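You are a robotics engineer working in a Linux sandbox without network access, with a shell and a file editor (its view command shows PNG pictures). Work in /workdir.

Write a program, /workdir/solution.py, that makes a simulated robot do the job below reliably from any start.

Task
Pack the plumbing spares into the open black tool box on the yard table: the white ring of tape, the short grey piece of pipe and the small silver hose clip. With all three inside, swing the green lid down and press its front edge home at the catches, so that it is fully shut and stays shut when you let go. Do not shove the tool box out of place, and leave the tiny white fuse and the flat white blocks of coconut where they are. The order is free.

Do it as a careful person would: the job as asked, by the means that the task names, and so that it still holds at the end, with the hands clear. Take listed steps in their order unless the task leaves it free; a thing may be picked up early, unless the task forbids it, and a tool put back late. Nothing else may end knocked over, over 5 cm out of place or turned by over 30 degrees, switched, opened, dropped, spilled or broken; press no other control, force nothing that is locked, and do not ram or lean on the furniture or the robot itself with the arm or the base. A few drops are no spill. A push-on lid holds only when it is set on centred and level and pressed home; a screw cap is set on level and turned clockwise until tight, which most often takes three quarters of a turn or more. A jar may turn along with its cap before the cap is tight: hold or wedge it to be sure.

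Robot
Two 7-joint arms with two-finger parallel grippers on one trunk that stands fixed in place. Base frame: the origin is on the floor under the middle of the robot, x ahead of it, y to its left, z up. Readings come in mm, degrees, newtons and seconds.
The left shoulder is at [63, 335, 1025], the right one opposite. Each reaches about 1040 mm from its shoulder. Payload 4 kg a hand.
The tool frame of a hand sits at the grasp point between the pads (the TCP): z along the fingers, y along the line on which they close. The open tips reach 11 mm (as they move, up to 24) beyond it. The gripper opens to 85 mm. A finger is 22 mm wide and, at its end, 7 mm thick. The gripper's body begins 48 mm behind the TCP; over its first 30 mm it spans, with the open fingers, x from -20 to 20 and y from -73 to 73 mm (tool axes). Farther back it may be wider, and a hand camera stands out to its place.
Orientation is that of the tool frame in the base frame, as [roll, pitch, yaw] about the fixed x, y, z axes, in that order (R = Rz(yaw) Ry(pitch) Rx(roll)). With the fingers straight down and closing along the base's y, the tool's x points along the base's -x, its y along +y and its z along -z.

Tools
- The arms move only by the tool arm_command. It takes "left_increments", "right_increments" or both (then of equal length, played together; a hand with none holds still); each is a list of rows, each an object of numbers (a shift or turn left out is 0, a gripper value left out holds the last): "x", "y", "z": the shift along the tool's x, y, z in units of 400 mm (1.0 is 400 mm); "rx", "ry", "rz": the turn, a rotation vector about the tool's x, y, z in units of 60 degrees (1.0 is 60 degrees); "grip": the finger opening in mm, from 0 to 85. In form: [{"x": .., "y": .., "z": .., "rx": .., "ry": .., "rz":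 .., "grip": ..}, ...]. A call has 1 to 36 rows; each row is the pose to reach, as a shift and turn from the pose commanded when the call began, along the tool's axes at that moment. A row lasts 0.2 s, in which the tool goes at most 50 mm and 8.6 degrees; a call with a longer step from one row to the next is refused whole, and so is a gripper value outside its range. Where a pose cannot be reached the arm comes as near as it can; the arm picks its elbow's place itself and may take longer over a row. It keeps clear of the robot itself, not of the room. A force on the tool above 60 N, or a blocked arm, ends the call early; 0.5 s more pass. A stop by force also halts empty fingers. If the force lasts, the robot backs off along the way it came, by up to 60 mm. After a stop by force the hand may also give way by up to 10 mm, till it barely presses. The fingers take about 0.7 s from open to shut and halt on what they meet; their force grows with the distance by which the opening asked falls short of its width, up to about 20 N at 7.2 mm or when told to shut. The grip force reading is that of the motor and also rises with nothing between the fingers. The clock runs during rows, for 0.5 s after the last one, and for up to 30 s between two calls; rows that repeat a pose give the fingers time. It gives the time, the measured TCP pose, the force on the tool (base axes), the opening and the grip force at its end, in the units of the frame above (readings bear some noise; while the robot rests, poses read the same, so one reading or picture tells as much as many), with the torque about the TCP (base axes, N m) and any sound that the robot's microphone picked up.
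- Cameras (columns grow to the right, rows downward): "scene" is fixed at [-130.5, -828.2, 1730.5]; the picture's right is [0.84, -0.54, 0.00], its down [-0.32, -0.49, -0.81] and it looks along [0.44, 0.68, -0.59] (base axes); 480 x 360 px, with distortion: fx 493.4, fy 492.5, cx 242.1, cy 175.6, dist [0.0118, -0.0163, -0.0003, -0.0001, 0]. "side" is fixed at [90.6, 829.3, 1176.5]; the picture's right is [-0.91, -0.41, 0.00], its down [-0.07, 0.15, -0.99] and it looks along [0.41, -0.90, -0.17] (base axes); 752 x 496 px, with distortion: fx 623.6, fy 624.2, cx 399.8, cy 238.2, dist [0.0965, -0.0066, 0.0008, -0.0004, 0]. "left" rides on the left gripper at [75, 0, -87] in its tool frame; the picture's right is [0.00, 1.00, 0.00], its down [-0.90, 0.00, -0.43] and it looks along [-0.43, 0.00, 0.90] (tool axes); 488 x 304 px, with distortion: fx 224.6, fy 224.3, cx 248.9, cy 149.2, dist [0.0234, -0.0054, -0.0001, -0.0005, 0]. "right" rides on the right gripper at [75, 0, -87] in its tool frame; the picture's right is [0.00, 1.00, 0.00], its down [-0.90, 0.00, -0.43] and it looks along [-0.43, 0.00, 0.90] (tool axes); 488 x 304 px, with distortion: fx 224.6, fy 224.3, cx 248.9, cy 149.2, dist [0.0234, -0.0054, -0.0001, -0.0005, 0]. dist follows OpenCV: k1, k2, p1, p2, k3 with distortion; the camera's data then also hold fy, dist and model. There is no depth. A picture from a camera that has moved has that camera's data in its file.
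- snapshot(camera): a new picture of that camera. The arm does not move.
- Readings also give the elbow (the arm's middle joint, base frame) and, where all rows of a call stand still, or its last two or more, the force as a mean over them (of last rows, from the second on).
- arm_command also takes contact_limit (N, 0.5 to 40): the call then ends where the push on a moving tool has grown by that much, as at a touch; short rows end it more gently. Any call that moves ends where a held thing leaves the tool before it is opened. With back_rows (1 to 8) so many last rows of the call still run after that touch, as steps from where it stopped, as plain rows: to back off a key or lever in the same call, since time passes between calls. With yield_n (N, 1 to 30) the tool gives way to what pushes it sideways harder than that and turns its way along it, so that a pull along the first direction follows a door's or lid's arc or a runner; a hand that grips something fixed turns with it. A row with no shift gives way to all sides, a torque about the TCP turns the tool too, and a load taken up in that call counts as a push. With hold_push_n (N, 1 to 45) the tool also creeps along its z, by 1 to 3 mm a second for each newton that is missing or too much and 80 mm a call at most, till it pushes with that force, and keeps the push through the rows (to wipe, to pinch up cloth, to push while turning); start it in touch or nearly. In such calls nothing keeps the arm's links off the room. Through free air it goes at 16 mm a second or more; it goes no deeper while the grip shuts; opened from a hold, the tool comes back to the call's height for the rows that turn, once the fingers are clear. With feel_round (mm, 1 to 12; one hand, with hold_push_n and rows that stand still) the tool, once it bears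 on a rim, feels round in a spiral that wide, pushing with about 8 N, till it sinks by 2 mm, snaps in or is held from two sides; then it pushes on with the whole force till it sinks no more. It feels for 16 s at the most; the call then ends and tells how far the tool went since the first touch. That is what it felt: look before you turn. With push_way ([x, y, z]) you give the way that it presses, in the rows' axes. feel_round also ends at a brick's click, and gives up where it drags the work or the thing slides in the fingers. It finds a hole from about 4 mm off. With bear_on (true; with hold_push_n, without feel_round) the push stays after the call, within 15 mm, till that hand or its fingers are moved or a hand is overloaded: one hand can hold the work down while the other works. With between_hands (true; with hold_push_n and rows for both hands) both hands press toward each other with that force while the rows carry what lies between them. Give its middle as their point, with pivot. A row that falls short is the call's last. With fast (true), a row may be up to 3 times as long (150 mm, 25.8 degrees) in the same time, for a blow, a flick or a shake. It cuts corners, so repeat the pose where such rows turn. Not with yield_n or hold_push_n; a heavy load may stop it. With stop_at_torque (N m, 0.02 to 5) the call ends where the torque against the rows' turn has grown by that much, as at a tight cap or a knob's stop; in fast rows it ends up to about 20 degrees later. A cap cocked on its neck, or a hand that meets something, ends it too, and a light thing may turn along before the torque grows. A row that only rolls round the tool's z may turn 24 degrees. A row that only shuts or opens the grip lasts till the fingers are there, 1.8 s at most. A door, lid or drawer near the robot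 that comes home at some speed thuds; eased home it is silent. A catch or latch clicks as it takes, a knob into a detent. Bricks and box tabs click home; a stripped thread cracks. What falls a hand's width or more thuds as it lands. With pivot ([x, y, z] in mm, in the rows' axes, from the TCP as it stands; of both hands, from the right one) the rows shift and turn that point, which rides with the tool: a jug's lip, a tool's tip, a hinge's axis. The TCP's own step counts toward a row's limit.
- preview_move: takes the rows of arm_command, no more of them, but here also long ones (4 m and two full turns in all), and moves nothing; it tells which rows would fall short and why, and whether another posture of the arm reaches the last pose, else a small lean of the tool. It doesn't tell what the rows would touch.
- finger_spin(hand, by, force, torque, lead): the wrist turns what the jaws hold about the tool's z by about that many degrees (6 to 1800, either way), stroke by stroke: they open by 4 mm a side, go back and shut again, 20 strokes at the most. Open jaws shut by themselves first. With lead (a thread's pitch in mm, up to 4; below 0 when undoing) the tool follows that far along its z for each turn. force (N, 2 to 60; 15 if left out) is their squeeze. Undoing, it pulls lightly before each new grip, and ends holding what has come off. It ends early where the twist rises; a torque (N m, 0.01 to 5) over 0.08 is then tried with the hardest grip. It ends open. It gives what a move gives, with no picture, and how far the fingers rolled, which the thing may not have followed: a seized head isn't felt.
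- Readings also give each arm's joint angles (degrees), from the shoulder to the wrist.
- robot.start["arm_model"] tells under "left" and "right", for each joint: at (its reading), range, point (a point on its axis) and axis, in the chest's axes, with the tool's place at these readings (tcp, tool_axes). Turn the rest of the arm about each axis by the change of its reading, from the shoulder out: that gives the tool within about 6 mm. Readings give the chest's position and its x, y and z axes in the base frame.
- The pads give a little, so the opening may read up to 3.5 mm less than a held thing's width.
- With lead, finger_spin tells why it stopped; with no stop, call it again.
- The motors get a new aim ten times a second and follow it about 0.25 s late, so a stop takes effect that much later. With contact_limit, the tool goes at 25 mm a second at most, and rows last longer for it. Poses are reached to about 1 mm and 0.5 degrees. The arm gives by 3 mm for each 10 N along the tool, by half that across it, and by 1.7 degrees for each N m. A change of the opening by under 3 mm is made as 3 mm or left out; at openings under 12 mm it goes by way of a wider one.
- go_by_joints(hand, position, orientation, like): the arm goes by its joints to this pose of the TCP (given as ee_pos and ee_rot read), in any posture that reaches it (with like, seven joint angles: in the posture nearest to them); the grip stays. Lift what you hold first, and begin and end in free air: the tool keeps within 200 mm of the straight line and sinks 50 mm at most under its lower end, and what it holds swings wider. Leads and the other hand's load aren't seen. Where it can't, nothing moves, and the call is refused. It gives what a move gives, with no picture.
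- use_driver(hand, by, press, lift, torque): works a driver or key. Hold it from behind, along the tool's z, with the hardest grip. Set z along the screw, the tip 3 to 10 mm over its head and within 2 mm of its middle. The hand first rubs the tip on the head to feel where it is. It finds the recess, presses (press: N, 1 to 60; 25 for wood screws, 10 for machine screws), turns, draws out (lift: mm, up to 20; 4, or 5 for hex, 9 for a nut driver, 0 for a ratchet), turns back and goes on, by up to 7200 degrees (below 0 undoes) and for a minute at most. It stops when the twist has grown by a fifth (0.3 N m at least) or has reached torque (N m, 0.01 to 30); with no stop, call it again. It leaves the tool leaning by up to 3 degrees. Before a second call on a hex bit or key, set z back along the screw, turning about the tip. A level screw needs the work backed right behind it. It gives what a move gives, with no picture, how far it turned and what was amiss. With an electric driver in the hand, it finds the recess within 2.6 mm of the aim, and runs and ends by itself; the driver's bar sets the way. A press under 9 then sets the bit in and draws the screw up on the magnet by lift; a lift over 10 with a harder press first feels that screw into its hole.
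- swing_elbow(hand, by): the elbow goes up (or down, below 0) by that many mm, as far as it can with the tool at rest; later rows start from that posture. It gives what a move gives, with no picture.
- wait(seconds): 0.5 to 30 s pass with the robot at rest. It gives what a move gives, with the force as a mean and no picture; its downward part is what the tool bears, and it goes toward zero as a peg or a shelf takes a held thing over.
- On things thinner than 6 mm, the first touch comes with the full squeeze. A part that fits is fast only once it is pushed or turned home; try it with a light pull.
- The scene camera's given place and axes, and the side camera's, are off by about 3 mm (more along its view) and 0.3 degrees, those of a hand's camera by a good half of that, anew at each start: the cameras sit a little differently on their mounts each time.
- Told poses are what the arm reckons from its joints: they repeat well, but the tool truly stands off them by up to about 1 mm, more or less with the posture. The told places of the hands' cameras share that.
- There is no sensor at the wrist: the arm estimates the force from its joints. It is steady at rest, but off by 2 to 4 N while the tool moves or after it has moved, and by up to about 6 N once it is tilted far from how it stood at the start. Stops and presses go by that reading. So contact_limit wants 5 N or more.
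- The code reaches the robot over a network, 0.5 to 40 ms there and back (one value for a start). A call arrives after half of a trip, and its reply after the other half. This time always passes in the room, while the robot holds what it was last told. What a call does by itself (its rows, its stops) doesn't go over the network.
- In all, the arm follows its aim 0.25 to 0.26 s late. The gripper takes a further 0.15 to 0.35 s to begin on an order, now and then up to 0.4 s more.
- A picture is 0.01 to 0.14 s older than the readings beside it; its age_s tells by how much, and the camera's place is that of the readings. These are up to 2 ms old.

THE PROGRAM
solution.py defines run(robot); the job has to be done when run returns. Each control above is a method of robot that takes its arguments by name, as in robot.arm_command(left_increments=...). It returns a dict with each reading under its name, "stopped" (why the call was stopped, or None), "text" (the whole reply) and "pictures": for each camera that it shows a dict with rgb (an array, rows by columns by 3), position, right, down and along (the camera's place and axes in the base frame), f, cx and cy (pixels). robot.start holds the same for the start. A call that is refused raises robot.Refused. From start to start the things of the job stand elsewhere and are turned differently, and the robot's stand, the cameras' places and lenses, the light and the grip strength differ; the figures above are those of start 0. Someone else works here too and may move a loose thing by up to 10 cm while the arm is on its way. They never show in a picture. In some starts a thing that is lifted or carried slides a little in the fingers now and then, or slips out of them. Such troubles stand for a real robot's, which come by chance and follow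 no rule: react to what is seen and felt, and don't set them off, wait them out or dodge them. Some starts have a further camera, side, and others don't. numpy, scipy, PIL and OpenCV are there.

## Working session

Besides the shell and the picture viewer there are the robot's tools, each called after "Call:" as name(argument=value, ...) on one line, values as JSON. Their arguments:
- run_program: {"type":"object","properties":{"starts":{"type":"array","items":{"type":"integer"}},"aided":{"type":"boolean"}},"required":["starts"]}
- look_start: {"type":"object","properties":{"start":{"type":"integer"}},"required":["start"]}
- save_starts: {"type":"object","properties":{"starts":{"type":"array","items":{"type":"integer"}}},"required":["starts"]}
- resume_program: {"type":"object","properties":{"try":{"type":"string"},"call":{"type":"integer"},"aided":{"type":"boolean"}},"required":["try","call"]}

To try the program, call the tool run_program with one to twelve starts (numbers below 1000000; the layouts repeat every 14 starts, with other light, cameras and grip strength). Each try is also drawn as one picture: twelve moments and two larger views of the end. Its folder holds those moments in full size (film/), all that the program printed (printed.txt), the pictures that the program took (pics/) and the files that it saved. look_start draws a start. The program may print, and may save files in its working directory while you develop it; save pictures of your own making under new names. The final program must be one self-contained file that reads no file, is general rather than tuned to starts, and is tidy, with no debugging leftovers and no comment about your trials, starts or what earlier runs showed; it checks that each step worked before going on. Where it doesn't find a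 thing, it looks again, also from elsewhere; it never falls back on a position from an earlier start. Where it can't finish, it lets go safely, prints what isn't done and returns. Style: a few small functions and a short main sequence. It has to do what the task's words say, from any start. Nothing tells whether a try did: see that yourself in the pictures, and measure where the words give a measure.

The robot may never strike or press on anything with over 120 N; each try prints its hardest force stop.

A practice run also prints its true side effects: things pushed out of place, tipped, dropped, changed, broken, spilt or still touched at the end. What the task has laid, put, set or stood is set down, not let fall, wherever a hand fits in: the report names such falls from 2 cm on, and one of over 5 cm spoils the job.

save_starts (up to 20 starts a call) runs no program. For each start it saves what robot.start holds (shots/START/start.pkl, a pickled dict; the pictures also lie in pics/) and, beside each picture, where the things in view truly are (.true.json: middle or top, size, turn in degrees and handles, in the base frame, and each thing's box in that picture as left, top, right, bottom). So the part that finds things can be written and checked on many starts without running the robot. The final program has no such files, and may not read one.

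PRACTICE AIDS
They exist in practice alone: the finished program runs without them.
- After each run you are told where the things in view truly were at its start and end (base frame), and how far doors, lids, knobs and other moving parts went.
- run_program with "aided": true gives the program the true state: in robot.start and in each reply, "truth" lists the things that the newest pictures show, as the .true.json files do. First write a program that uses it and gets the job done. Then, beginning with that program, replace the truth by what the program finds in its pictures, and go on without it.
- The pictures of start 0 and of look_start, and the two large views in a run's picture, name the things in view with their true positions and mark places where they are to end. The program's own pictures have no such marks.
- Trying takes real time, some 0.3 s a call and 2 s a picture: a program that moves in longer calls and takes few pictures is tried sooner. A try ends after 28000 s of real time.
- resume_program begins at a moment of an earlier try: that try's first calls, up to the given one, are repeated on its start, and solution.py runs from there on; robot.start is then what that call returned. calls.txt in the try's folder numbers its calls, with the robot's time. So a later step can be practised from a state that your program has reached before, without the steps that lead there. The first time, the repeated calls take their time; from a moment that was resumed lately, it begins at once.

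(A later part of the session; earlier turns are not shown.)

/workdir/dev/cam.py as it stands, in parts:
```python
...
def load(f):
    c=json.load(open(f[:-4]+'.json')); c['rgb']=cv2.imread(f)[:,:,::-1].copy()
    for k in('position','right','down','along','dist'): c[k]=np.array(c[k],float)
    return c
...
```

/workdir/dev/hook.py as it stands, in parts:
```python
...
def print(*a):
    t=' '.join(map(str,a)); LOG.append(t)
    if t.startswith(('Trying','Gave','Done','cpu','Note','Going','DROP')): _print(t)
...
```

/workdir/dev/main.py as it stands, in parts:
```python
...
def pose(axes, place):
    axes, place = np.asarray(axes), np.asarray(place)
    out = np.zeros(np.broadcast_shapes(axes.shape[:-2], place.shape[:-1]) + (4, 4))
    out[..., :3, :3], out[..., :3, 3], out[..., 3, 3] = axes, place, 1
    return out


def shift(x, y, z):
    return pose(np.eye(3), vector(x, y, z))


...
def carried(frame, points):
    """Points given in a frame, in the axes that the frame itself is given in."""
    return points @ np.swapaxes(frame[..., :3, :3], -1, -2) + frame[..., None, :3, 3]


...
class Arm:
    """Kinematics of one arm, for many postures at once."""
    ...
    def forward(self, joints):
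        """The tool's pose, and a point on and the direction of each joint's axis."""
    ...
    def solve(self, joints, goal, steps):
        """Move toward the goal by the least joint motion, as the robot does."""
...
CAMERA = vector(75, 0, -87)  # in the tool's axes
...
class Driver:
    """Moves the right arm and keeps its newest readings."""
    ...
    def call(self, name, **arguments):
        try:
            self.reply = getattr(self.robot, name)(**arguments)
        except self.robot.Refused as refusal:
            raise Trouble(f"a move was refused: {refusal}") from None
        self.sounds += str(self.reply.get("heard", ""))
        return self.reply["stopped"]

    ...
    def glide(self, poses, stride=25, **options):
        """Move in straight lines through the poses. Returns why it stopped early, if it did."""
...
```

```bash
cd /workdir; grep -l "JOINT DEV" runs/*/dev.txt runs/*/printed.txt 2>/dev/null | head; grep -h "JOINT DEV\|REFUSED" runs/*/dev.txt runs/*/printed.txt | cut -c1-260 | head -30
echo; echo "long go_by_joints calls:"; for d in runs/*/; do awk -v d=$d '{ if ($4=="go_by_joints" && prev4=="go_by_joints" && $2-p>5.5 && $1>2) print d,$1,$2-p; p=$2; prev4=$4}' $d/calls.txt 2>/dev/null; done | head -30
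python3 - <<'E'
import pickle
s=pickle.load(open('/workdir/runs/039_start324/log.pkl','rb'))[0][2]
print(s['arm_model']['right']['range'])
E
cat > solution.py <<'E'
import numpy as np,sys,pickle
sys.path.insert(0,'/workdir/dev')
from main import *
def run(robot):
    s=robot.start
    s0=pickle.load(open('/workdir/runs/039_start324/log.pkl','rb'))[0][2]
    arm=Arm(s0,'right')
    tool=pose(Rotation.from_euler('xyz',s['right_ee_rot'],degrees=True).as_matrix(),s['right_ee_pos'])
    goal=pose(Rotation.from_euler('xyz',[-59.3,67.8,51.4],degrees=True).as_matrix(),[514.9,-160.0,995.7])
    j=arm.solve(np.array([-20.7,68.7,-14.4,74.8,-59,111.8,-20]),goal,10); print('like',j.round(1))
    j2=arm.solve(np.array(s['right_joint angles']),goal,10); print('least motion',j2.round(1))
    st=np.linalg.inv(tool)@goal
    rows=[]
    for sh in np.arange(1,11)/10:
        rv=Rotation.from_matrix(st[:3,:3]).as_rotvec(degrees=True)*sh/60; p=st[:3,3]*sh/400
        rows.append(dict(zip(("x","y","z","rx","ry","rz"),np.r_[p,rv].tolist())))
    r=robot.preview_move(right_increments=rows); print({k:v for k,v in r.items() if k!='pictures'})
    r=robot.arm_command(right_increments=rows); print(r['right_joint angles'],r['right_ee_pos'],r['right_ee_rot'],r['text'][-300:])
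E
```

```text
runs/012_start8/dev.txt
runs/015_start40/dev.txt
runs/016_start44/dev.txt
runs/016_start45/dev.txt
runs/016_start46/dev.txt
runs/016_start49/dev.txt
runs/020_start62/dev.txt
runs/021_start64/dev.txt
runs/022_start78/dev.txt
runs/032_start3/dev.txt
   REFUSED go_by_joints it found no way there; nothing moved {'position': [545.0, -154.0, 1001.0], 'orientation': [-67.0, 72.0, 36.0], 'like': [-34.0, 74.0, -45.0, 77.0, -44.0, 85.0, -36.0]}
  [101] 191s go_by [906.5, 174.1, 1149.4] F [0.0, -0.4, 1.3] w 46.0 JOINT DEV 8 
   REFUSED go_by_joints it found no way there; nothing moved {'position': [658.0, -294.0, 995.0], 'orientation': [51.0, -73.0, -140.0], 'like': [-39.0, 87.0, -54.0, 47.0, -38.0, 96.0, 126.0]}
  [143] 235s go_by [485.2, 7.2, 840.5] F [-2.9, 1.5, -1.5] w 0.0 JOINT DEV 28 {'stopped': 'stopped (right hand): the held thing left the tool; the commanded pose is now the measured one', 'heard': 'thud', 'stopped (right hand)': 'the held thing left the tool; 
  [788] 1182s go_by [487.4, 141.9, 840.2] F [-2.8, 1.9, -0.9] w 0.0 JOINT DEV 12 {'stopped': 'stopped (right hand): the held thing left the tool; the commanded pose is now the measured one', 'stopped (right hand)': 'the held thing left the tool; the commanded 
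  [301] 556s go_by [476.9, 2.8, 1135.8] F [-0.5, -0.8, -0.2] w 85.2 JOINT DEV 10 
  [327] 608s go_by [417.8, 6.2, 892.7] F [-1.0, 0.0, 1.5] w 0.0 JOINT DEV 19 {'stopped': 'stopped (right hand): the held thing left the tool; the commanded pose is now the measured one', 'heard': 'thud', 'stopped (right hand)': 'the held thing left the tool; t
  [225] 377s go_by [408.3, 198.4, 977.9] F [-0.6, -1.1, -0.7] w 84.8 JOINT DEV 11 
  [324] 546s go_by [698.5, -2.8, 1030.9] F [-0.3, 1.1, -1.3] w 84.8 JOINT DEV 10 
  [692] 1240s go_by [566.6, 231.5, 1136.7] F [-1.6, -0.5, -0.8] w 85.1 JOINT DEV 11 
  [821] 1483s go_by [598.4, 143.2, 1114.3] F [-2.3, -2.1, -1.9] w 85.1 JOINT DEV 8 
  [1075] 1954s go_by [496.8, 145.7, 871.9] F [-2.7, -2.0, -0.8] w 85.1 JOINT DEV 9 
  [207] 461s go_by [608.6, -197.4, 1000.1] F [4.2, 0.9, -0.9] w 76.4 JOINT DEV 191 
  [337] 589s go_by [364.2, 259.4, 1081.3] F [-0.4, -2.5, -1.9] w 84.7 JOINT DEV 32 
  [338] 592s go_by [463.9, 249.2, 1165.6] F [-1.6, -2.5, -3.4] w 84.7 JOINT DEV 13 
  [339] 596s go_by [499.0, 176.7, 1214.6] F [1.1, -1.2, -3.4] w 84.7 JOINT DEV 96 
  [340] 598s go_by [675.0, 205.2, 1245.4] F [-1.6, -3.5, -3.9] w 84.7 JOINT DEV 29 
  [538] 968s go_by [406.6, 51.3, 883.5] F [-1.2, -3.7, -0.5] w 85.1 JOINT DEV 11 
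   REFUSED go_by_joints it found no way there; nothing moved {'position': [648.0, -294.0, 989.0], 'orientation': [38.0, -71.0, -131.0], 'like': [-35.0, 80.0, -27.0, 56.0, -64.0, 104.0, 139.0]}
   REFUSED go_by_joints it found no way there; nothing moved {'position': [568.0, -53.0, 1000.0], 'orientation': [65.0, -69.0, -144.0], 'like': [-29.0, 84.0, -63.0, 75.0, -35.0, 69.0, 140.0]}
   REFUSED go_by_joints it found no way there; nothing moved {'position': [820.0, -125.0, 975.0], 'orientation': [65.0, 68.0, 132.0], 'like': [-20.0, 80.0, -34.0, 56.0, -80.0, 66.0, -64.0]}
   REFUSED go_by_joints it found no way there; nothing moved {'position': [824.0, -233.0, 956.0], 'orientation': [56.0, 65.0, 126.0], 'like': [-21.0, 85.0, -16.0, 42.0, -90.0, 85.0, -73.0]}
   REFUSED go_by_joints it found no way there; nothing moved {'position': [775.0, -102.0, 946.0], 'orientation': [-82.0, 38.0, -6.0], 'like': [-15.0, 81.0, -25.0, 49.0, -76.0, 79.0, 0.0]}
   REFUSED go_by_joints it found no way there; nothing moved {'position': [815.0, -117.0, 917.0], 'orientation': [58.0, 66.0, 128.0], 'like': [-6.0, 84.0, 1.0, 51.0, -111.0, 88.0, -64.0]}
   REFUSED go_by_joints it found no way there; nothing moved {'position': [513.0, -251.0, 993.0], 'orientation': [-64.0, 72.0, 34.0], 'like': [-35.0, 66.0, -19.0, 82.0, -56.0, 103.0, -21.0]}
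   REFUSED go_by_joints it found no way there; nothing moved {'position': [516.0, -156.0, 1005.0], 'orientation': [-72.0, 71.0, 40.0], 'like': [-34.0, 76.0, -51.0, 74.0, -35.0, 89.0, -41.0]}
  [61] 105s go_by [419.1, 120.8, 850.5] F [2.9, -2.5, -0.6] w 0.0 JOINT DEV 11 {'stopped': 'stopped (right hand): the held thing left the tool; the commanded pose is now the measured one', 'heard': 'thud', 'stopped (right hand)': 'the held thing left the tool;
   REFUSED go_by_joints it found no way there; nothing moved {'position': [614.0, -189.0, 990.0], 'orientation': [-41.0, 70.0, 65.0], 'like': [-27.0, 87.0, -48.0, 47.0, -44.0, 103.0, -51.0]}
  [103] 239s go_by [879.8, -355.9, 921.0] F [-0.1, -1.9, 0.5] w 46.2 JOINT DEV 12 {'hardest press of base, trunk or arm so far': '45 N', 'stops so far': 1}
  [144] 349s go_by [792.1, -171.7, 924.8] F [-1.1, 0.0, 1.5] w 76.5 JOINT DEV 9 {'hardest press of base, trunk or arm so far': '45 N', 'stops so far': 1}

long go_by_joints calls:
runs/016_start46/ 207 10.2
runs/038_start324/ 131 14.3
runs/040_start324/ 131 14.3
[[-175.0, 175.0], [-126.0, 126.0], [-175.0, 175.0], [2.0, 145.0], [-175.0, 175.0], [-117.0, 117.0], [-175.0, 175.0]]
```

Call:
resume_program(try="038_start324", call=130, aided=true)

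```text
start 324: the program ran to its end; ended at 260 s after 2 calls; force stops 0; side effects: none; picture: runs/042_start324/film.png
truly, at the start (base frame, mm): tape roll middle [352.0, -26.0, 726.0], turned -103.0 degrees; tool box middle [658.0, 102.0, 781.0], turned 92.0 degrees; pipe socket middle [487.0, -21.0, 735.0], turned -169.0 degrees; hose clip middle [477.0, 83.0, 724.0], turned 69.0 degrees; tool box lid middle [484.0, 96.0, 937.0], turned to 105.0 degrees (shut 0.0, open 105.0)
truly, at the end (base frame, mm): tape roll middle [657.0, 58.0, 730.0], turned -159.0 degrees; tool box middle [658.0, 102.0, 781.0], turned 92.0 degrees; pipe socket middle [718.0, 42.0, 739.0], turned -147.0 degrees; tool box lid middle [484.0, 96.0, 937.0], turned to 105.0 degrees (shut 0.0, open 105.0)
truly, parts that move: tool box lid turns from 0 (shut) to 105 (open) degrees: 105 at the start, 105 to 105 on the way, 105 at the end
like [-18.7  69.1 -15.   74.1 -60.7 110.2 -20.9]
least motion [-27.8  73.7 -34.3  73.6 -48.7  99.5 -28.5]
{'stopped': None, 'text': 'every row is in reach', 'every row is in reach': '', 'truth': [{'name': 'tool box', 'centre': [658.0, 102.0, 781.0], 'size': [400.0, 208.0, 123.0], 'yaw': 92.0, 'tilt': 0, 'foot_top_z': [720.0, 843.0]}, {'name': 'tool box lid', 'centre': [484.0, 96.0, 937.0], 'handles': [[491.0, 97.0, 1049.0]], 'moves': 'turns', 'axis': [0.03, -1.0, 0.0], 'pivot': [552.0, 98.0, 844.0], 'now': 105.0, 'shut_open': [0.0, 105.0]}, {'name': 'coconut piece', 'centre': [430.0, 209.0, 728.0], 'size': [60.0, 40.0, 16.0], 'yaw': -164.0, 'tilt': 0, 'foot_top_z': [720.0, 736.0]}]}
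[-28.1, 73.9, -35.3, 73.2, -47.8, 99.2, -29.2] [515.7, -160.2, 996.0] [-60.1, 67.9, 50.8] dth: 76.0
right_grip_force: 0.0
right_joint angles: [-28.1, 73.9, -35.3, 73.2, -47.8, 99.2, -29.2]
right_elbow: [413.0, -526.0, 1144.9]
right joints allow a turn about the tool's z of: [150.0, -270.0]
chest position: [0.1, -0.1, 1024.9]
chest axes: [[1.0, 0.0, 0.0], [0.0, 1.0, 0.0], [0.0, 0.0, 1.0]]
```

```bash
cd /workdir; cat > dev/gbj.py <<'E'
import pickle,numpy as np,sys,glob,re,ast
sys.path.insert(0,'dev')
from main import *
np.set_printoptions(precision=1,suppress=True,linewidth=220)
rows=[]
for f in sorted(glob.glob('runs/*/log.pkl')):
    try: log=pickle.load(open(f,'rb'))
    except Exception as e: continue
    if 'arm_model' not in log[0][2]: continue
    arm=Arm(log[0][2],'right'); prev=log[0][2]
    try: txt=open(f.replace('log.pkl','dev.txt')).read()
    except: txt=''
    ref=[ast.literal_eval(l[l.index('{'):]) for l in txt.splitlines() if 'REFUSED go_by' in l]
    for i,(n,k,r) in enumerate(log[1:],1):
        if 'right_ee_pos' not in r: continue
        if n=='go_by_joints' and k['hand']=='right' and not r['stopped']:
            rows.append((f[5:-8],i,np.array(prev['right_joint angles']),np.array(k['like']),np.array(r['right_joint angles']),arm,r['time']-prev['time']))
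        if n=='arm_command':
            for q in ref:
                if np.linalg.norm(np.array(q['position'])-r['right_ee_pos'])<4:
                    rows.append((f[5:-8],i,np.array(prev['right_joint angles']),np.array(q['like']),None,arm,0)); ref.remove(q); break
        prev=r
pickle.dump([r[:5]+r[6:] for r in rows],open('dev/gbj.pkl','wb'))
print(len(rows))
out=[]
for name,i,a,like,got,arm,dt in rows:
    T,P,A=arm.forward(np.linspace(a,like,9))
    dev=-1 if got is None else np.abs(got-like).max()
    low=min(T[0,2,3],T[-1,2,3])
    out.append((T[-1,2,2],T[0,2,2],P[:,5,2].min()-low,P[-1,5,2]-T[-1,2,3],dev,name,i,a,like,T[-1,:3,3]))
print('bad:')
for o in out:
    if o[4]<0 or o[4]>12: print('up %.2f from %.2f wrist-low %.0f wristEnd %.0f dev %.0f'%o[:5],*o[5:])
print('good, most upward:')
for o in sorted([o for o in out if 0<=o[4]<=12],key=lambda o:-o[0])[:25]: print('up %.2f from %.2f wrist-low %.0f wristEnd %.0f dev %.0f'%o[:5],*o[5:])
E
python3 dev/gbj.py
```

```text
Traceback (most recent call last):
  File "/workdir/dev/gbj.py", line 9, in <module>
    if 'arm_model' not in log[0][2]: continue
                          ~~~~~~^^^
KeyError: 2
```

```bash
cd /workdir; sed -i "s/    if 'arm_model' not in log\[0\]\[2\]: continue/    if not isinstance(log[0],tuple) or len(log[0])<3 or 'arm_model' not in log[0][2]: continue/" dev/gbj.py; python3 dev/gbj.py
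```

```text
13698
bad:
up 0.03 from -0.30 wrist-low 23 wristEnd -9 dev 45 006_start8 101 [ -20.9   94.9 -110.3   28.7   39.1   78.1   73.8] [ -31.2  104.2 -120.5   35.8   31.6   87.8   87.9] [ 730.7 -254.5  969.7]
up 0.25 from 0.03 wrist-low -59 wristEnd -79 dev 39 006_start8 102 [-33.7  92.6 -75.5  35.7 -12.7  86.1 103.8] [ -36.3  109.5 -120.2   40.1   20.1   96.1   98.7] [ 661.2 -296.9  989.7]
up 0.12 from -0.40 wrist-low -9 wristEnd -36 dev -1 012_start7 130 [-17.4  65.  -39.6  58.6 -28.3  84.9   7. ] [-34.  74. -45.  77. -44.  85. -36.] [ 543.9 -151.1  996.8]
up 0.19 from -0.49 wrist-low -27 wristEnd -60 dev -1 012_start8 144 [-27.   73.4 -51.8  37.5 -11.1  87.1 130.1] [-39.  87. -54.  47. -38.  96. 126.] [ 657.1 -288.9  993.2]
up 0.12 from -0.14 wrist-low -18 wristEnd -37 dev 191 016_start46 207 [-29.6  75.3 -47.8  53.8 -30.7  90.  -18. ] [-34.4  79.5 -49.1  60.7 -40.   90.6 -47.8] [ 608.3 -197.6  999.6]
up -0.17 from -0.57 wrist-low 177 wristEnd 52 dev 32 016_start49 337 [   2.2   85.8  -81.7  110.5  -43.9  -42.7 -125.6] [   3.7   93.7 -113.2  103.4  -73.9  -34.6  -85.2] [ 363.6  259.6 1081.7]
up -0.10 from -0.17 wrist-low 54 wristEnd 30 dev 13 016_start49 338 [  -1.4   71.1  -87.   103.   -59.9   -4.6 -117.2] [  -1.2   82.5 -109.7   92.3  -85.8  -25.3  -78.5] [ 463.6  249.3 1165.8]
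up 0.01 from -0.10 wrist-low 30 wristEnd -2 dev 96 016_start49 339 [ -4.   72.8 -97.3  92.2 -98.8 -12.1 -74.9] [  -1.    93.8 -132.5   81.7 -111.7  -46.1  -39.8] [ 498.6  176.9 1214.7]
up 0.15 from 0.01 wrist-low -16 wristEnd -48 dev 29 016_start49 340 [  -5.4   47.2  -53.1   81.9  -70.2   49.6 -127.8] [ -3.5  63.  -74.   71.4 -91.2  15.9 -93.6] [ 674.8  205.5 1246.6]
up 0.27 from -0.49 wrist-low -18 wristEnd -84 dev -1 017_start50 292 [-20.5  75.4 -23.3  27.9 -34.7  98.7 134.3] [-35.  80. -27.  56. -64. 104. 139.] [ 644.4 -295.5  990. ]
up 0.16 from -0.25 wrist-low -9 wristEnd -50 dev -1 017_start51 213 [-16.6  79.  -60.3  50.6 -17.8  71.5 143.8] [-29.  84. -63.  75. -35.  69. 140.] [ 565.5  -50.3 1001.9]
up 0.16 from -0.17 wrist-low -44 wristEnd -51 dev -1 017_start54 201 [-12.8  73.  -22.6  45.7 -62.4  75.1 -22. ] [-20.  80. -34.  56. -80.  66. -64.] [ 819.8 -128.9  973.5]
up 0.22 from -0.09 wrist-low -69 wristEnd -69 dev -1 017_start57 213 [-20.4  80.2 -23.9  31.7 -60.8  87.  -29. ] [-21.  85. -16.  42. -90.  85. -73.] [ 827.  -239.1  953.2]
up 0.12 from -0.13 wrist-low -32 wristEnd -37 dev -1 020_start54 118 [-10.8  78.1 -25.5  40.4 -58.9  80.2  27.3] [-15.  81. -25.  49. -76.  79.   0.] [ 773.1 -100.5  953.2]
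up 0.21 from -0.34 wrist-low -66 wristEnd -66 dev -1 020_start54 138 [ -9.4  51.4  -0.2  94.4 -98.5  59.9 -61.1] [  -6.   84.    1.   51. -111.   88.  -64.] [ 813.4 -121.4  912. ]
up 0.14 from -0.10 wrist-low -42 wristEnd -42 dev -1 020_start56 118 [-24.9  65.1 -19.8  61.9 -44.6 112.3   6.6] [-35.  66. -19.  82. -56. 103. -21.] [ 516.1 -254.9  990.9]
up 0.09 from -0.38 wrist-low -20 wristEnd -30 dev -1 020_start58 120 [-25.6  64.2 -47.1  62.5 -22.8  87.5 -17.1] [-34.  76. -51.  74. -35.  89. -41.] [ 515.7 -153.6 1002.1]
up 0.26 from -0.02 wrist-low -64 wristEnd -80 dev -1 021_start60 134 [-21.5  80.1 -40.5  43.3 -40.8  99.7 -26.4] [-27.  87. -48.  47. -44. 103. -51.] [ 616.7 -187.6  994. ]
up -0.57 from -0.78 wrist-low 219 wristEnd 177 dev 12 021_start64 103 [  4.1  56.3  -3.1  60.1  20.3  26.4 -85.3] [ 10.   50.8  17.7  79.1  43.   -4.7 -93.8] [ 880.2 -355.8  920.9]
up 0.25 from -0.17 wrist-low -39 wristEnd -78 dev -1 021_start64 147 [-25.8  81.2 -32.2  29.7 136.1 -98.9 -36.8] [ -35.   86.  -42.   44.  129. -103.  -51.] [ 659.5 -289.9  994.6]
up 0.22 from -0.19 wrist-low -52 wristEnd -68 dev -1 022_start64 145 [-33.   82.7 -59.8  34.7 -17.9  92.8 130.7] [-38.  90. -57.  41. -36. 100. 123.] [ 660.6 -301.8  991.5]
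up 0.15 from -0.43 wrist-low -46 wristEnd -46 dev -1 022_start72 113 [-19.4  52.8 -28.4  63.9 -35.8  95.8  14.4] [-25.  69. -27.  75. -53. 102. -27.] [ 514.2 -160.1 1003.6]
up 0.22 from 0.01 wrist-low -69 wristEnd -69 dev -1 022_start74 135 [-30.1  51.2 -30.4  88.  100.2 -68.4 113.4] [ -26.   87.  -49.   44.  138. -104.  126.] [ 619.8 -185.9  994.1]
up 0.20 from -0.17 wrist-low -62 wristEnd -62 dev -1 022_start78 144 [-31.2  83.3 -64.9  32.4 -14.3  95.6 130.8] [-35.  91. -57.  35. -35. 104. 121.] [ 663.2 -297.   987.2]
up 0.23 from -0.12 wrist-low -62 wristEnd -70 dev -1 024_start92 232 [-26.9  82.6 -47.4  29.3 -33.6  92.9 136.3] [-35.  88. -47.  40. -45. 104. 126.] [ 658.6 -293.7  990.2]
up -0.55 from -0.61 wrist-low 188 wristEnd 169 dev -1 032_start9 132 [ 39.3   8.1   0.8 120.9  67.6  -4.2  94.6] [ 35.  25.  25.  98.  95. -41.  81.] [ 629.8   13.7 1075.4]
up -0.61 from -0.88 wrist-low 272 wristEnd 190 dev -1 039_start324 61 [ 74.9  32.6  30.8 121.3  24.1  10.6 110.9] [ 47.   2.  -1. 133.  41.  -9. 129.] [ 355.8   47.5 1032.6]
good, most upward:
up 0.44 from 0.48 wrist-low -136 wristEnd -136 dev 1 006_start1 103 [ -22.   126.  -136.    84.1 -104.8   -5.4    3.9] [-26.  107.7 -92.1  65.2 -82.5  32.  -35. ] [ 889.3 -163.5 1015. ]
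up 0.43 from 0.02 wrist-low -60 wristEnd -133 dev 3 024_start88 225 [ 11.7  64.8 -64.9  45.3  83.8   0.5 130.4] [  1.7  69.  -68.3  52.5  95.8 -35.6 143.6] [ 743.   177.5 1301.4]
up 0.39 from -0.04 wrist-low -8 wristEnd -121 dev 2 016_start45 196 [ 24.8  42.2 -19.2  42.5  55.9  12.1 129.2] [ 20.3  49.9 -20.5  31.1  62.  -18.8 126.4] [ 823.2  143.6 1477.1]
up 0.31 from -0.17 wrist-low 49 wristEnd -96 dev 2 021_start60 139 [  -9.3   85.2  -20.6   29.7  -63.7   74.4 -156.1] [ -19.3   78.2  -56.9   63.5  -65.9   60.5 -167.2] [ 729.4  -13.4 1095.6]
up 0.28 from 0.24 wrist-low -75 wristEnd -88 dev 1 016_start45 948 [  31.3   27.8    1.1  102.  -156.2   57.3 -122.8] [  31.6   41.3   22.7   73.7 -135.6   67.7 -124.8] [ 713.9  126.7 1308.3]
up 0.26 from 0.39 wrist-low -80 wristEnd -80 dev 3 016_start45 197 [ 20.8  49.5 -18.5  31.6  60.8 -19.1 125.9] [ 15.2  53.7 -23.9  35.6  87.9 -36.5  97.8] [ 790.8  178.  1373.8]
up 0.25 from 0.07 wrist-low -79 wristEnd -79 dev 3 012_start1 116 [-16.1  78.2 -11.9  43.6 -81.1  90.1 -42.7] [-19.9  82.7 -13.4  48.4 -95.3  86.3 -69.3] [ 818.  -229.7  960.3]
up 0.25 from 0.14 wrist-low -77 wristEnd -77 dev 1 021_start83 116 [  -2.1   81.6    0.9   47.9 -100.4   91.3  -36.1] [   1.6   83.1    7.1   55.  -120.6   91.4  -61.4] [797.2 -65.3 919.5]
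up 0.24 from -0.58 wrist-low 175 wristEnd -76 dev 2 016_start45 496 [ 61.2  49.   41.3 108.9  61.  -58.3  79.2] [ 45.4  45.1  15.  103.2  51.4 -93.9  76.1] [ 413.3  240.  1134.9]
up 0.24 from 0.21 wrist-low -65 wristEnd -75 dev 1 016_start45 947 [  19.2   48.   -41.1   96.7 -148.8   51.8 -100. ] [  30.9   27.8    0.3  102.  -156.4   57.2 -122.4] [ 625.9  126.7 1271. ]
up 0.24 from 0.16 wrist-low -74 wristEnd -74 dev 1 007_start8 114 [-45.5  83.4 -67.8  59.7 147.3 -72.  -21.1] [ -35.7   84.2  -38.    46.8  126.3 -102.6  -48.7] [ 657.1 -296.3  991. ]
up 0.23 from 0.18 wrist-low -72 wristEnd -72 dev 1 020_start54 120 [-15.3  83.2 -25.5  50.8 -82.2  76.5 -30.1] [-14.3  84.1 -22.   53.3 -92.9  76.4 -60. ] [ 813.  -118.1  931.1]
up 0.22 from 0.13 wrist-low -69 wristEnd -69 dev 4 024_start88 228 [-24.   73.2 -48.2  51.7 126.9 -78.2 139.1] [ -26.5   86.5  -48.7   45.7  137.9 -103.5  127.3] [ 615.3 -186.   994. ]
up 0.22 from 0.45 wrist-low -95 wristEnd -68 dev 0 006_start1 104 [-26.  106.7 -90.7  65.2 -83.8  33.3 -35.2] [-30.1  89.3 -48.2  46.4 -60.2  69.3 -74. ] [ 821.5 -232.3  958.4]
up 0.21 from 0.08 wrist-low -66 wristEnd -66 dev 3 013_start26 132 [-12.   77.1 -16.4  50.6 -84.9  77.6 -35.4] [ -11.3   78.8  -12.    56.1 -101.    80.4  -62.1] [ 814.6 -124.8  959. ]
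up 0.21 from -0.58 wrist-low 179 wristEnd -65 dev 2 016_start45 946 [  21.1   45.1  -19.4  107.6 -126.5   24.5  -67.8] [  20.4   47.3  -39.2   96.9 -149.3   52.7 -101.1] [ 507.   291.2 1177.3]
up 0.21 from 0.24 wrist-low -75 wristEnd -65 dev 2 016_start45 497 [ 44.1  45.   13.3 103.   52.3 -93.2  76.9] [  52.1   48.2   48.4   68.9   45.9 -105.    77.1] [ 463.2  240.2 1293. ]
up 0.21 from 0.08 wrist-low -65 wristEnd -65 dev 1 020_start55 131 [ -7.3  80.8 -22.2  51.5 -77.2  78.3 -29.7] [ -9.8  82.9 -19.8  57.9 -97.2  75.  -54.9] [796.9 -66.1 918. ]
up 0.20 from 0.05 wrist-low -61 wristEnd -61 dev 0 015_start41 254 [-12.1  76.  -29.5  53.7 -74.3  67.7 -33.2] [-12.8  76.8 -25.7  62.2 -94.4  68.9 -56.4] [803.8 -69.8 976.3]
up 0.19 from 0.05 wrist-low -35 wristEnd -60 dev 1 012_start8 100 [ 11.6  75.3 -74.4  30.5 -18.3  32.  -73.1] [ 16.9  80.8 -91.7  30.9 -26.7   6.  -64.9] [ 846.1  254.6 1211.6]
up 0.18 from 0.11 wrist-low -56 wristEnd -56 dev 1 020_start54 119 [-16.   81.8 -27.8  49.  -72.9  76.9  -0.2] [-15.1  83.  -24.9  51.2 -82.9  76.6 -30.1] [ 792.8 -106.8  940.9]
up 0.17 from 0.17 wrist-low -52 wristEnd -53 dev 1 017_start54 215 [-18.8  79.6 -31.6  55.5 -82.3  67.3 -63.8] [-18.7  79.4 -31.4  55.9 -83.1  67.3 -63.5] [ 821.8 -125.6  975.3]
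up 0.17 from 0.17 wrist-low -52 wristEnd -52 dev 1 017_start54 214 [-18.8  79.7 -31.6  55.5 -82.3  67.4 -63.8] [-18.7  79.4 -31.4  55.8 -82.9  67.2 -63.6] [ 821.6 -125.7  974.5]
up 0.17 from 0.14 wrist-low -45 wristEnd -52 dev 2 020_start54 125 [-12.9  58.2 -39.1  64.5 -83.4  54.1 -35. ] [   8.6   62.6  -55.2   52.8 -118.8   17.4  -20.3] [ 806.8  204.7 1240. ]
up 0.17 from 0.16 wrist-low -50 wristEnd -51 dev 0 017_start54 213 [-18.8  79.5 -31.4  55.5 -82.1  67.2 -63.7] [-18.8  79.5 -31.4  55.8 -82.6  67.2 -63.6] [ 821.3 -125.8  973.8]
```

```bash
cd /workdir; cat > dev/gbj2.py <<'E'
import pickle,numpy as np,sys
sys.path.insert(0,'dev')
from main import *
np.set_printoptions(precision=0,suppress=True,linewidth=220)
rows=pickle.load(open('dev/gbj.pkl','rb'))
arm=Arm(pickle.load(open('runs/039_start324/log.pkl','rb'))[0][2],'right')
a=np.array([r[2] for r in rows]); like=np.array([r[3] for r in rows])
dev=np.array([-1 if r[4] is None else np.abs(r[4]-r[3]).max() for r in rows]); dt=np.array([r[5] for r in rows])
T,P,A=arm.forward(np.linspace(a,like,9,axis=1))
z=T[...,2,3]; w=P[...,5,2]; e=P[...,3,2]; cam=carried(T,CAMERA[None])[...,0,2]
low=np.minimum(z[:,0],z[:,-1])
step=np.abs(like-a).max(1)
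print('dev percentiles',np.percentile(dev[dev>=0],[50,90,99,99.9]))
sel=np.where((w.min(1)-low<60)|(dev<0)|(dev>8))[0]
print(len(sel),'wrist low', (w.min(1)-low<60).sum())
f=w.min(1)-np.minimum(low,w[:,0])
for i in sorted(sel,key=lambda i:f[i]):
    if f[i]<-3 or dev[i]<0 or dev[i]>8:
        print('%-12s %4d f %4.0f dev %4.0f dt %.1f step %2.0f'%(rows[i][0],rows[i][1],f[i],dev[i],dt[i],step[i]),'tcp',z[i,[0,-1]],'wr',w[i,[0,-1]],'elb',e[i,[0,-1]],'cam',cam[i,[0,-1]],'xy',T[i,-1,:2,3],'wxy',P[i,-1,5,:2])
E
python3 dev/gbj2.py
```

```text
dev percentiles [ 1.  3.  5. 10.]
173 wrist low 154
007_start8    114 f  -74 dev    1 dt 2.3 step 31 tcp [1050.  991.] wr [1001.  917.] elb [1079. 1071.] cam [1085. 1041.] xy [ 657. -297.] wxy [ 669. -597.]
012_start1    116 f  -71 dev    3 dt 2.1 step 27 tcp [975. 960.] wr [953. 882.] elb [1112. 1080.] cam [897. 871.] xy [ 818. -230.] wxy [ 693. -502.]
024_start88   228 f  -69 dev    4 dt 2.0 step 25 tcp [1093.  994.] wr [1054.  925.] elb [1151. 1055.] cam [1017.  904.] xy [ 615. -186.] wxy [ 713. -472.]
017_start57   213 f  -69 dev   -1 dt 0.0 step 44 tcp [972. 953.] wr [999. 884.] elb [1099. 1063.] cam [924. 866.] xy [ 827. -240.] wxy [ 706. -516.]
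022_start74   135 f  -69 dev   -1 dt 0.0 step 44 tcp [1093.  994.] wr [1089.  925.] elb [1291. 1052.] cam [1022.  904.] xy [ 620. -186.] wxy [ 718. -472.]
006_start1    103 f  -68 dev    1 dt 2.8 step 44 tcp [1096. 1015.] wr [948. 880.] elb [781. 904.] cam [1019.  930.] xy [ 890. -164.] wxy [ 659. -319.]
020_start54   138 f  -66 dev   -1 dt 0.0 step 43 tcp [922. 912.] wr [1028.  847.] elb [1287. 1069.] cam [888. 825.] xy [ 814. -122.] wxy [ 697. -401.]
021_start60   134 f  -64 dev   -1 dt 0.0 step 25 tcp [978. 994.] wr [983. 914.] elb [1101. 1052.] cam [922. 901.] xy [ 617. -188.] wxy [ 708. -472.]
024_start92   232 f  -62 dev   -1 dt 0.0 step 11 tcp [982. 990.] wr [1021.  920.] elb [1084. 1044.] cam [1055. 1042.] xy [ 659. -294.] wxy [ 688. -594.]
022_start78   144 f  -62 dev   -1 dt 0.0 step 21 tcp [993. 988.] wr [1046.  926.] elb [1080. 1023.] cam [1071. 1042.] xy [ 664. -297.] wxy [ 698. -599.]
016_start45   197 f  -62 dev    3 dt 2.1 step 28 tcp [1476. 1374.] wr [1356. 1295.] elb [1300. 1276.] cam [1373. 1280.] xy [791. 178.] wxy [659. -91.]
024_start88   225 f  -54 dev    3 dt 2.6 step 36 tcp [1229. 1302.] wr [1223. 1169.] elb [1209. 1181.] cam [1157. 1197.] xy [743. 177.] wxy [653. -88.]
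022_start64   145 f  -52 dev   -1 dt 0.0 step 18 tcp [976. 992.] wr [1033.  924.] elb [1084. 1030.] cam [1056. 1044.] xy [ 661. -302.] wxy [ 682. -603.]
020_start55   131 f  -50 dev    1 dt 2.1 step 25 tcp [929. 918.] wr [904. 854.] elb [1095. 1079.] cam [851. 831.] xy [797. -67.] wxy [ 680. -346.]
006_start8    102 f  -50 dev   39 dt 1.2 step 45 tcp [970. 990.] wr [961. 911.] elb [1012.  890.] cam [1042. 1039.] xy [ 661. -297.] wxy [ 685. -595.]
015_start41   254 f  -48 dev    0 dt 1.9 step 23 tcp [979. 976.] wr [964. 916.] elb [1130. 1123.] cam [904. 890.] xy [804. -70.] wxy [ 680. -347.]
013_start26   132 f  -47 dev    3 dt 2.0 step 27 tcp [964. 959.] wr [940. 893.] elb [1121. 1108.] cam [885. 872.] xy [ 815. -125.] wxy [ 692. -401.]
022_start72   113 f  -46 dev   -1 dt 0.0 step 41 tcp [1037. 1004.] wr [1170.  958.] elb [1282. 1178.] cam [1060.  920.] xy [ 514. -160.] wxy [ 629. -444.]
008_start13    98 f  -46 dev    1 dt 2.1 step 28 tcp [956. 956.] wr [963. 910.] elb [1134. 1114.] cam [888. 873.] xy [805. -72.] wxy [ 692. -357.]
017_start54   201 f  -44 dev   -1 dt 0.0 step 42 tcp [967. 974.] wr [1018.  923.] elb [1150. 1102.] cam [929. 890.] xy [ 820. -129.] wxy [ 696. -408.]
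021_start83   116 f  -44 dev    1 dt 2.0 step 25 tcp [929. 920.] wr [886. 842.] elb [1086. 1075.] cam [845. 830.] xy [798. -65.] wxy [ 688. -345.]
020_start56   118 f  -42 dev   -1 dt 0.0 step 28 tcp [1001.  991.] wr [1032.  949.] elb [1204. 1198.] cam [969. 908.] xy [ 516. -255.] wxy [ 563. -558.]
021_start64   147 f  -39 dev   -1 dt 0.0 step 14 tcp [956. 995.] wr [1007.  917.] elb [1093. 1059.] cam [1031. 1043.] xy [ 660. -290.] wxy [ 680. -589.]
021_start83   115 f  -38 dev    0 dt 2.0 step 25 tcp [923. 929.] wr [935. 885.] elb [1096. 1085.] cam [877. 844.] xy [761. -53.] wxy [ 718. -357.]
024_start88   227 f  -38 dev    2 dt 2.2 step 26 tcp [1197. 1093.] wr [1176. 1055.] elb [1233. 1147.] cam [1135. 1017.] xy [ 718. -117.] wxy [ 712. -424.]
021_start82   132 f  -33 dev    0 dt 2.1 step 28 tcp [959. 934.] wr [968. 901.] elb [1139. 1111.] cam [893. 854.] xy [ 811. -114.] wxy [ 694. -399.]
020_start54   118 f  -32 dev   -1 dt 0.0 step 27 tcp [948. 954.] wr [987. 916.] elb [1114. 1093.] cam [963. 897.] xy [ 773. -101.] wxy [ 716. -403.]
020_start66   121 f  -27 dev    1 dt 2.2 step 29 tcp [943. 939.] wr [979. 911.] elb [1129. 1097.] cam [884. 860.] xy [844. -54.] wxy [ 727. -339.]
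020_start54   119 f  -27 dev    1 dt 2.2 step 30 tcp [945. 941.] wr [913. 886.] elb [1088. 1079.] cam [891. 855.] xy [ 793. -107.] wxy [ 705. -398.]
012_start8    144 f  -27 dev   -1 dt 0.0 step 27 tcp [960. 993.] wr [1113.  934.] elb [1150. 1052.] cam [1058. 1048.] xy [ 657. -289.] wxy [ 672. -593.]
020_start54   120 f  -26 dev    1 dt 2.2 step 30 tcp [941. 931.] wr [886. 859.] elb [1078. 1070.] cam [855. 843.] xy [ 813. -118.] wxy [ 693. -394.]
012_start1    115 f  -23 dev    1 dt 2.0 step 27 tcp [973. 974.] wr [1024.  951.] elb [1140. 1110.] cam [941. 896.] xy [ 772. -169.] wxy [ 724. -474.]
013_start10   116 f  -21 dev    2 dt 2.1 step 28 tcp [957. 965.] wr [971. 936.] elb [1107. 1096.] cam [891. 886.] xy [856. -66.] wxy [ 737. -351.]
013_start26   131 f  -20 dev    2 dt 2.3 step 27 tcp [960. 964.] wr [991. 940.] elb [1137. 1123.] cam [925. 886.] xy [ 797. -102.] wxy [ 716. -399.]
011_start4    116 f  -20 dev    2 dt 1.9 step 24 tcp [ 989. 1001.] wr [1018.  969.] elb [1106. 1086.] cam [944. 920.] xy [ 612. -197.] wxy [ 675. -498.]
020_start58   120 f  -20 dev   -1 dt 0.0 step 24 tcp [ 993. 1002.] wr [1109.  973.] elb [1212. 1132.] cam [983. 923.] xy [ 516. -154.] wxy [ 634. -438.]
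013_start38   116 f  -20 dev    4 dt 1.9 step 24 tcp [960. 966.] wr [974. 940.] elb [1112. 1106.] cam [892. 887.] xy [856. -63.] wxy [ 738. -348.]
012_start8    100 f  -19 dev    1 dt 2.0 step 26 tcp [1187. 1212.] wr [1171. 1152.] elb [1138. 1098.] cam [1113. 1121.] xy [846. 254.] wxy [667.   9.]
006_start1    104 f  -18 dev    0 dt 2.7 step 43 tcp [1020.  959.] wr [882. 891.] elb [ 910. 1035.] cam [934. 871.] xy [ 822. -232.] wxy [ 697. -507.]
017_start50   292 f  -18 dev   -1 dt 0.0 step 29 tcp [924. 990.] wr [1075.  906.] elb [1133. 1101.] cam [1025. 1037.] xy [ 645. -296.] wxy [ 641. -593.]
016_start46   207 f  -18 dev  191 dt 10.2 step 30 tcp [ 980. 1000.] wr [1023.  962.] elb [1136. 1106.] cam [944. 917.] xy [ 608. -198.] wxy [ 667. -499.]
020_start67   116 f  -13 dev    3 dt 2.4 step 34 tcp [1006. 1006.] wr [1051.  992.] elb [1117. 1086.] cam [950. 929.] xy [ 761. -234.] wxy [ 740. -543.]
017_start55   181 f  -13 dev    0 dt 1.5 step 16 tcp [971. 962.] wr [1068.  949.] elb [1169. 1153.] cam [1065. 1030.] xy [805. -75.] wxy [ 695. -364.]
016_start49   340 f  -12 dev   29 dt 2.5 step 34 tcp [1215. 1247.] wr [1211. 1199.] elb [1315. 1221.] cam [1182. 1201.] xy [675. 205.] wxy [573. -83.]
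016_start48   469 f  -12 dev    4 dt 2.2 step 29 tcp [1034. 1007.] wr [1055.  995.] elb [1168. 1158.] cam [971. 932.] xy [ 791. -152.] wxy [ 716. -452.]
020_start55   130 f  -11 dev    2 dt 2.0 step 26 tcp [915. 929.] wr [958. 904.] elb [1115. 1097.] cam [887. 852.] xy [734. -12.] wxy [ 710. -320.]
020_start62   136 f  -11 dev    0 dt 1.8 step 23 tcp [1003. 1005.] wr [1039.  992.] elb [1202. 1183.] cam [941. 929.] xy [ 780. -138.] wxy [ 688. -434.]
017_start51   213 f   -9 dev   -1 dt 0.0 step 24 tcp [ 960. 1002.] wr [1036.  952.] elb [1111. 1075.] cam [1035. 1058.] xy [566. -50.] wxy [ 637. -347.]
012_start7    130 f   -9 dev   -1 dt 0.0 step 43 tcp [970. 997.] wr [1092.  961.] elb [1206. 1145.] cam [986. 915.] xy [ 544. -151.] wxy [ 619. -449.]
016_start45   196 f   -8 dev    2 dt 2.3 step 31 tcp [1365. 1477.] wr [1376. 1356.] elb [1338. 1298.] cam [1294. 1374.] xy [823. 144.] wxy [624. -60.]
012_start8    101 f    2 dev    8 dt 2.0 step 29 tcp [1212. 1150.] wr [1152. 1170.] elb [1098. 1094.] cam [1122. 1084.] xy [906. 174.] wxy [656.  -7.]
006_start8    101 f   23 dev   45 dt 3.3 step 14 tcp [938. 970.] wr [1030.  961.] elb [995. 927.] cam [1035. 1042.] xy [ 731. -255.] wxy [ 715. -564.]
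016_start49   339 f   30 dev   96 dt 3.8 step 35 tcp [1166. 1215.] wr [1196. 1213.] elb [1156. 1002.] cam [1144. 1182.] xy [499. 176.] wxy [ 544. -130.]
016_start49   338 f   54 dev   13 dt 2.9 step 39 tcp [1082. 1166.] wr [1135. 1196.] elb [1167. 1086.] cam [1070. 1144.] xy [464. 249.] wxy [455. -59.]
016_start44   301 f  106 dev   10 dt 2.3 step 34 tcp [1082. 1136.] wr [1188. 1278.] elb [1422. 1446.] cam [1103. 1183.] xy [478.   3.] wxy [ 262. -168.]
016_start45   692 f  161 dev   11 dt 1.8 step 23 tcp [1059. 1137.] wr [1221. 1389.] elb [1172. 1253.] cam [1061. 1170.] xy [567. 231.] wxy [570.  52.]
016_start45   821 f  175 dev    8 dt 2.1 step 30 tcp [1085. 1114.] wr [1286. 1260.] elb [1327. 1391.] cam [1096. 1100.] xy [598. 143.] wxy [435. -76.]
016_start49   337 f  177 dev   32 dt 5.4 step 40 tcp [ 841. 1082.] wr [1018. 1134.] elb [1062. 1004.] cam [ 863. 1070.] xy [364. 259.] wxy [398. -44.]
016_start45   225 f  180 dev   11 dt 3.6 step 30 tcp [878. 978.] wr [1057. 1116.] elb [1292. 1244.] cam [ 888. 1019.] xy [409. 198.] wxy [417. -79.]
032_start9    132 f  188 dev   -1 dt 0.0 step 37 tcp [1056. 1076.] wr [1243. 1245.] elb [1441. 1405.] cam [1053. 1064.] xy [630.  13.] wxy [ 480. -198.]
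006_start1     86 f  208 dev   11 dt 2.1 step 36 tcp [887. 869.] wr [1121. 1077.] elb [1334. 1292.] cam [995. 983.] xy [675.  95.] wxy [514. -68.]
033_start26    99 f  218 dev    9 dt 3.0 step 32 tcp [837. 840.] wr [1055. 1098.] elb [1350. 1354.] cam [951. 950.] xy [466. 132.] wxy [362.  -4.]
021_start64   103 f  219 dev   12 dt 2.2 step 31 tcp [879. 921.] wr [1119. 1098.] elb [1259. 1289.] cam [ 970. 1020.] xy [ 880. -356.] wxy [ 628. -325.]
021_start64   144 f  231 dev    9 dt 2.3 step 23 tcp [917. 924.] wr [1210. 1148.] elb [1181. 1139.] cam [ 983. 1007.] xy [ 793. -172.] wxy [ 777. -386.]
016_start45  1075 f  233 dev    9 dt 1.7 step 22 tcp [871. 873.] wr [1143. 1104.] elb [1361. 1354.] cam [927. 905.] xy [497. 146.] wxy [382. -24.]
033_start26    59 f  264 dev    9 dt 2.3 step 31 tcp [859. 855.] wr [1154. 1119.] elb [1334. 1367.] cam [920. 890.] xy [478.  64.] wxy [386. -70.]
034_start26    20 f  268 dev    8 dt 2.2 step 29 tcp [836. 812.] wr [1129. 1080.] elb [1318. 1336.] cam [896. 850.] xy [464. 113.] wxy [331.  32.]
039_start324   61 f  272 dev   -1 dt 0.0 step 32 tcp [ 842. 1033.] wr [1114. 1223.] elb [1378. 1445.] cam [ 882. 1029.] xy [356.  47.] wxy [ 218. -154.]
016_start49   538 f  272 dev   11 dt 2.4 step 33 tcp [848. 883.] wr [1151. 1120.] elb [1390. 1371.] cam [926. 932.] xy [407.  51.] wxy [ 344. -138.]
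010_start30    16 f  278 dev    9 dt 1.5 step 17 tcp [836. 842.] wr [1127. 1113.] elb [1392. 1374.] cam [892. 882.] xy [429. -30.] wxy [281. -51.]
033_start14    31 f  290 dev   10 dt 1.9 step 27 tcp [798. 806.] wr [1095. 1088.] elb [1380. 1381.] cam [895. 915.] xy [402. -10.] wxy [305. -96.]
039_start324   77 f  304 dev    8 dt 4.1 step 19 tcp [ 919. 1054.] wr [1223. 1360.] elb [1188. 1255.] cam [1004. 1129.] xy [604.  85.] wxy [560.  82.]
016_start45   324 f  306 dev   10 dt 3.6 step 29 tcp [ 862. 1032.] wr [1168. 1332.] elb [1162. 1224.] cam [ 946. 1111.] xy [699.  -4.] wxy [674. -73.]
```

```bash
cd /workdir; cat > solution.py <<'E'
import numpy as np,sys,pickle
sys.path.insert(0,'/workdir/dev')
from main import *
np.set_printoptions(precision=0,suppress=True,linewidth=220)
def run(robot):
    s0=pickle.load(open('/workdir/runs/039_start324/log.pkl','rb'))[0][2]
    here=robot.start; robot.start=s0
    d=Driver(robot); d.reply=here; arm=d.arm
    A=d.tool; B=pose(Rotation.from_euler('xyz',[-59.3,67.8,51.4],degrees=True).as_matrix(),[514.9,-160.0,995.7])
    def go(goal,tag):
        like=arm.solve(d.joints,goal,20); t=d.reply['time']
        try:
            d.call("go_by_joints",hand="right",position=goal[:3,3].tolist(),orientation=Rotation.from_matrix(goal[:3,:3]).as_euler('xyz',degrees=True).tolist(),like=like.tolist())
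            print(tag,'dev %.0f dt %.1f'%(np.abs(d.joints-like).max(),d.reply['time']-t),d.joints)
        except Trouble as e: print(tag,e)
    for off in ((0,-150,0),(0,-150,150),(-100,-150,0),(0,-60,0),(0,-30,0)):
        S=shift(*off)
        d.glide([S@A]); go(S@B,'%s there'%(off,))
        d.glide([S@B]); go(S@A,'%s back'%(off,))
E
```

```text
(no output)
```

Call:
resume_program(try="038_start324", call=130, aided=true)

```text
start 324: the program ran to its end; ended at 287 s after 20 calls; force stops 0; side effects: none; picture: runs/043_start324/film.png
truly, at the start (base frame, mm): tape roll middle [352.0, -26.0, 726.0], turned -103.0 degrees; tool box middle [658.0, 102.0, 781.0], turned 92.0 degrees; pipe socket middle [487.0, -21.0, 735.0], turned -169.0 degrees; hose clip middle [477.0, 83.0, 724.0], turned 69.0 degrees; tool box lid middle [484.0, 96.0, 937.0], turned to 105.0 degrees (shut 0.0, open 105.0)
truly, at the end (base frame, mm): tape roll middle [657.0, 58.0, 730.0], turned -159.0 degrees; tool box middle [658.0, 102.0, 781.0], turned 92.0 degrees; pipe socket middle [718.0, 42.0, 739.0], turned -147.0 degrees; tool box lid middle [484.0, 96.0, 937.0], turned to 105.0 degrees (shut 0.0, open 105.0)
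truly, parts that move: tool box lid turns from 0 (shut) to 105 (open) degrees: 105 at the start, 105 to 105 on the way, 105 at the end
(0, -150, 0) there a move was refused: it found no way there; nothing moved
(0, -150, 0) back dev 1 dt 2.3 [-37.  78. -49.  55. -24. 108. -10.]
(0, -150, 150) there dev 1 dt 2.2 [-43.  67. -48.  61. -46. 114. -53.]
(0, -150, 150) back dev 1 dt 2.3 [-38.  67. -56.  51. -31. 113. -24.]
(-100, -150, 0) there a move was refused: it found no way there; nothing moved
(-100, -150, 0) back dev 1 dt 2.1 [-49.  72. -52.  81. -20.  96.  -3.]
(0, -60, 0) there a move was refused: it found no way there; nothing moved
(0, -60, 0) back dev 1 dt 2.1 [-33.  77. -54.  63. -24.  96. -10.]
(0, -30, 0) there a move was refused: it found no way there; nothing moved
(0, -30, 0) back dev 1 dt 2.0 [-31.  77. -53.  65. -25.  93. -10.]
```

```bash
cd /workdir; cat > solution.py <<'E'
import numpy as np,sys,pickle
sys.path.insert(0,'/workdir/dev')
from main import *
np.set_printoptions(precision=0,suppress=True,linewidth=220)
def run(robot):
    s0=pickle.load(open('/workdir/runs/039_start324/log.pkl','rb'))[0][2]
    here=robot.start; robot.start=s0
    d=Driver(robot); d.reply=here; arm=d.arm
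    A=d.tool; B=pose(Rotation.from_euler('xyz',[-59.3,67.8,51.4],degrees=True).as_matrix(),[514.9,-160.0,995.7])
    def go(dj3,tag):
        like=d.joints
        for _ in range(8): like=arm.solve(like+np.eye(7)[2]*dj3/8*1.8,d.tool,5)
        t=d.reply['time']; goal,P,_=arm.forward(like); e0=arm.forward(d.joints)[1][3,2]-goal[2,3]
        s='%s step %.0f elbow %.0f -> %.0f wrist %.0f:'%(tag,np.abs(like-d.joints).max(),e0,P[3,2]-goal[2,3],P[5,2]-goal[2,3])
        try:
            d.call("go_by_joints",hand="right",position=goal[:3,3].tolist(),orientation=Rotation.from_matrix(goal[:3,:3]).as_euler('xyz',degrees=True).tolist(),like=like.tolist())
            print(s,'dev %.0f dt %.1f'%(np.abs(d.joints-like).max(),d.reply['time']-t),d.joints)
        except Trouble as e: print(s,e)
    for off in ((0,-100,0),(0,-100,-60),(100,-100,0)):
        S=shift(*off)
        d.glide([S@A,S@B])
        for dj in (20,-20,-20,-15,-15,-10,30,30): go(dj,off)
        d.glide([S@A])
E
```

```text
(no output)
```

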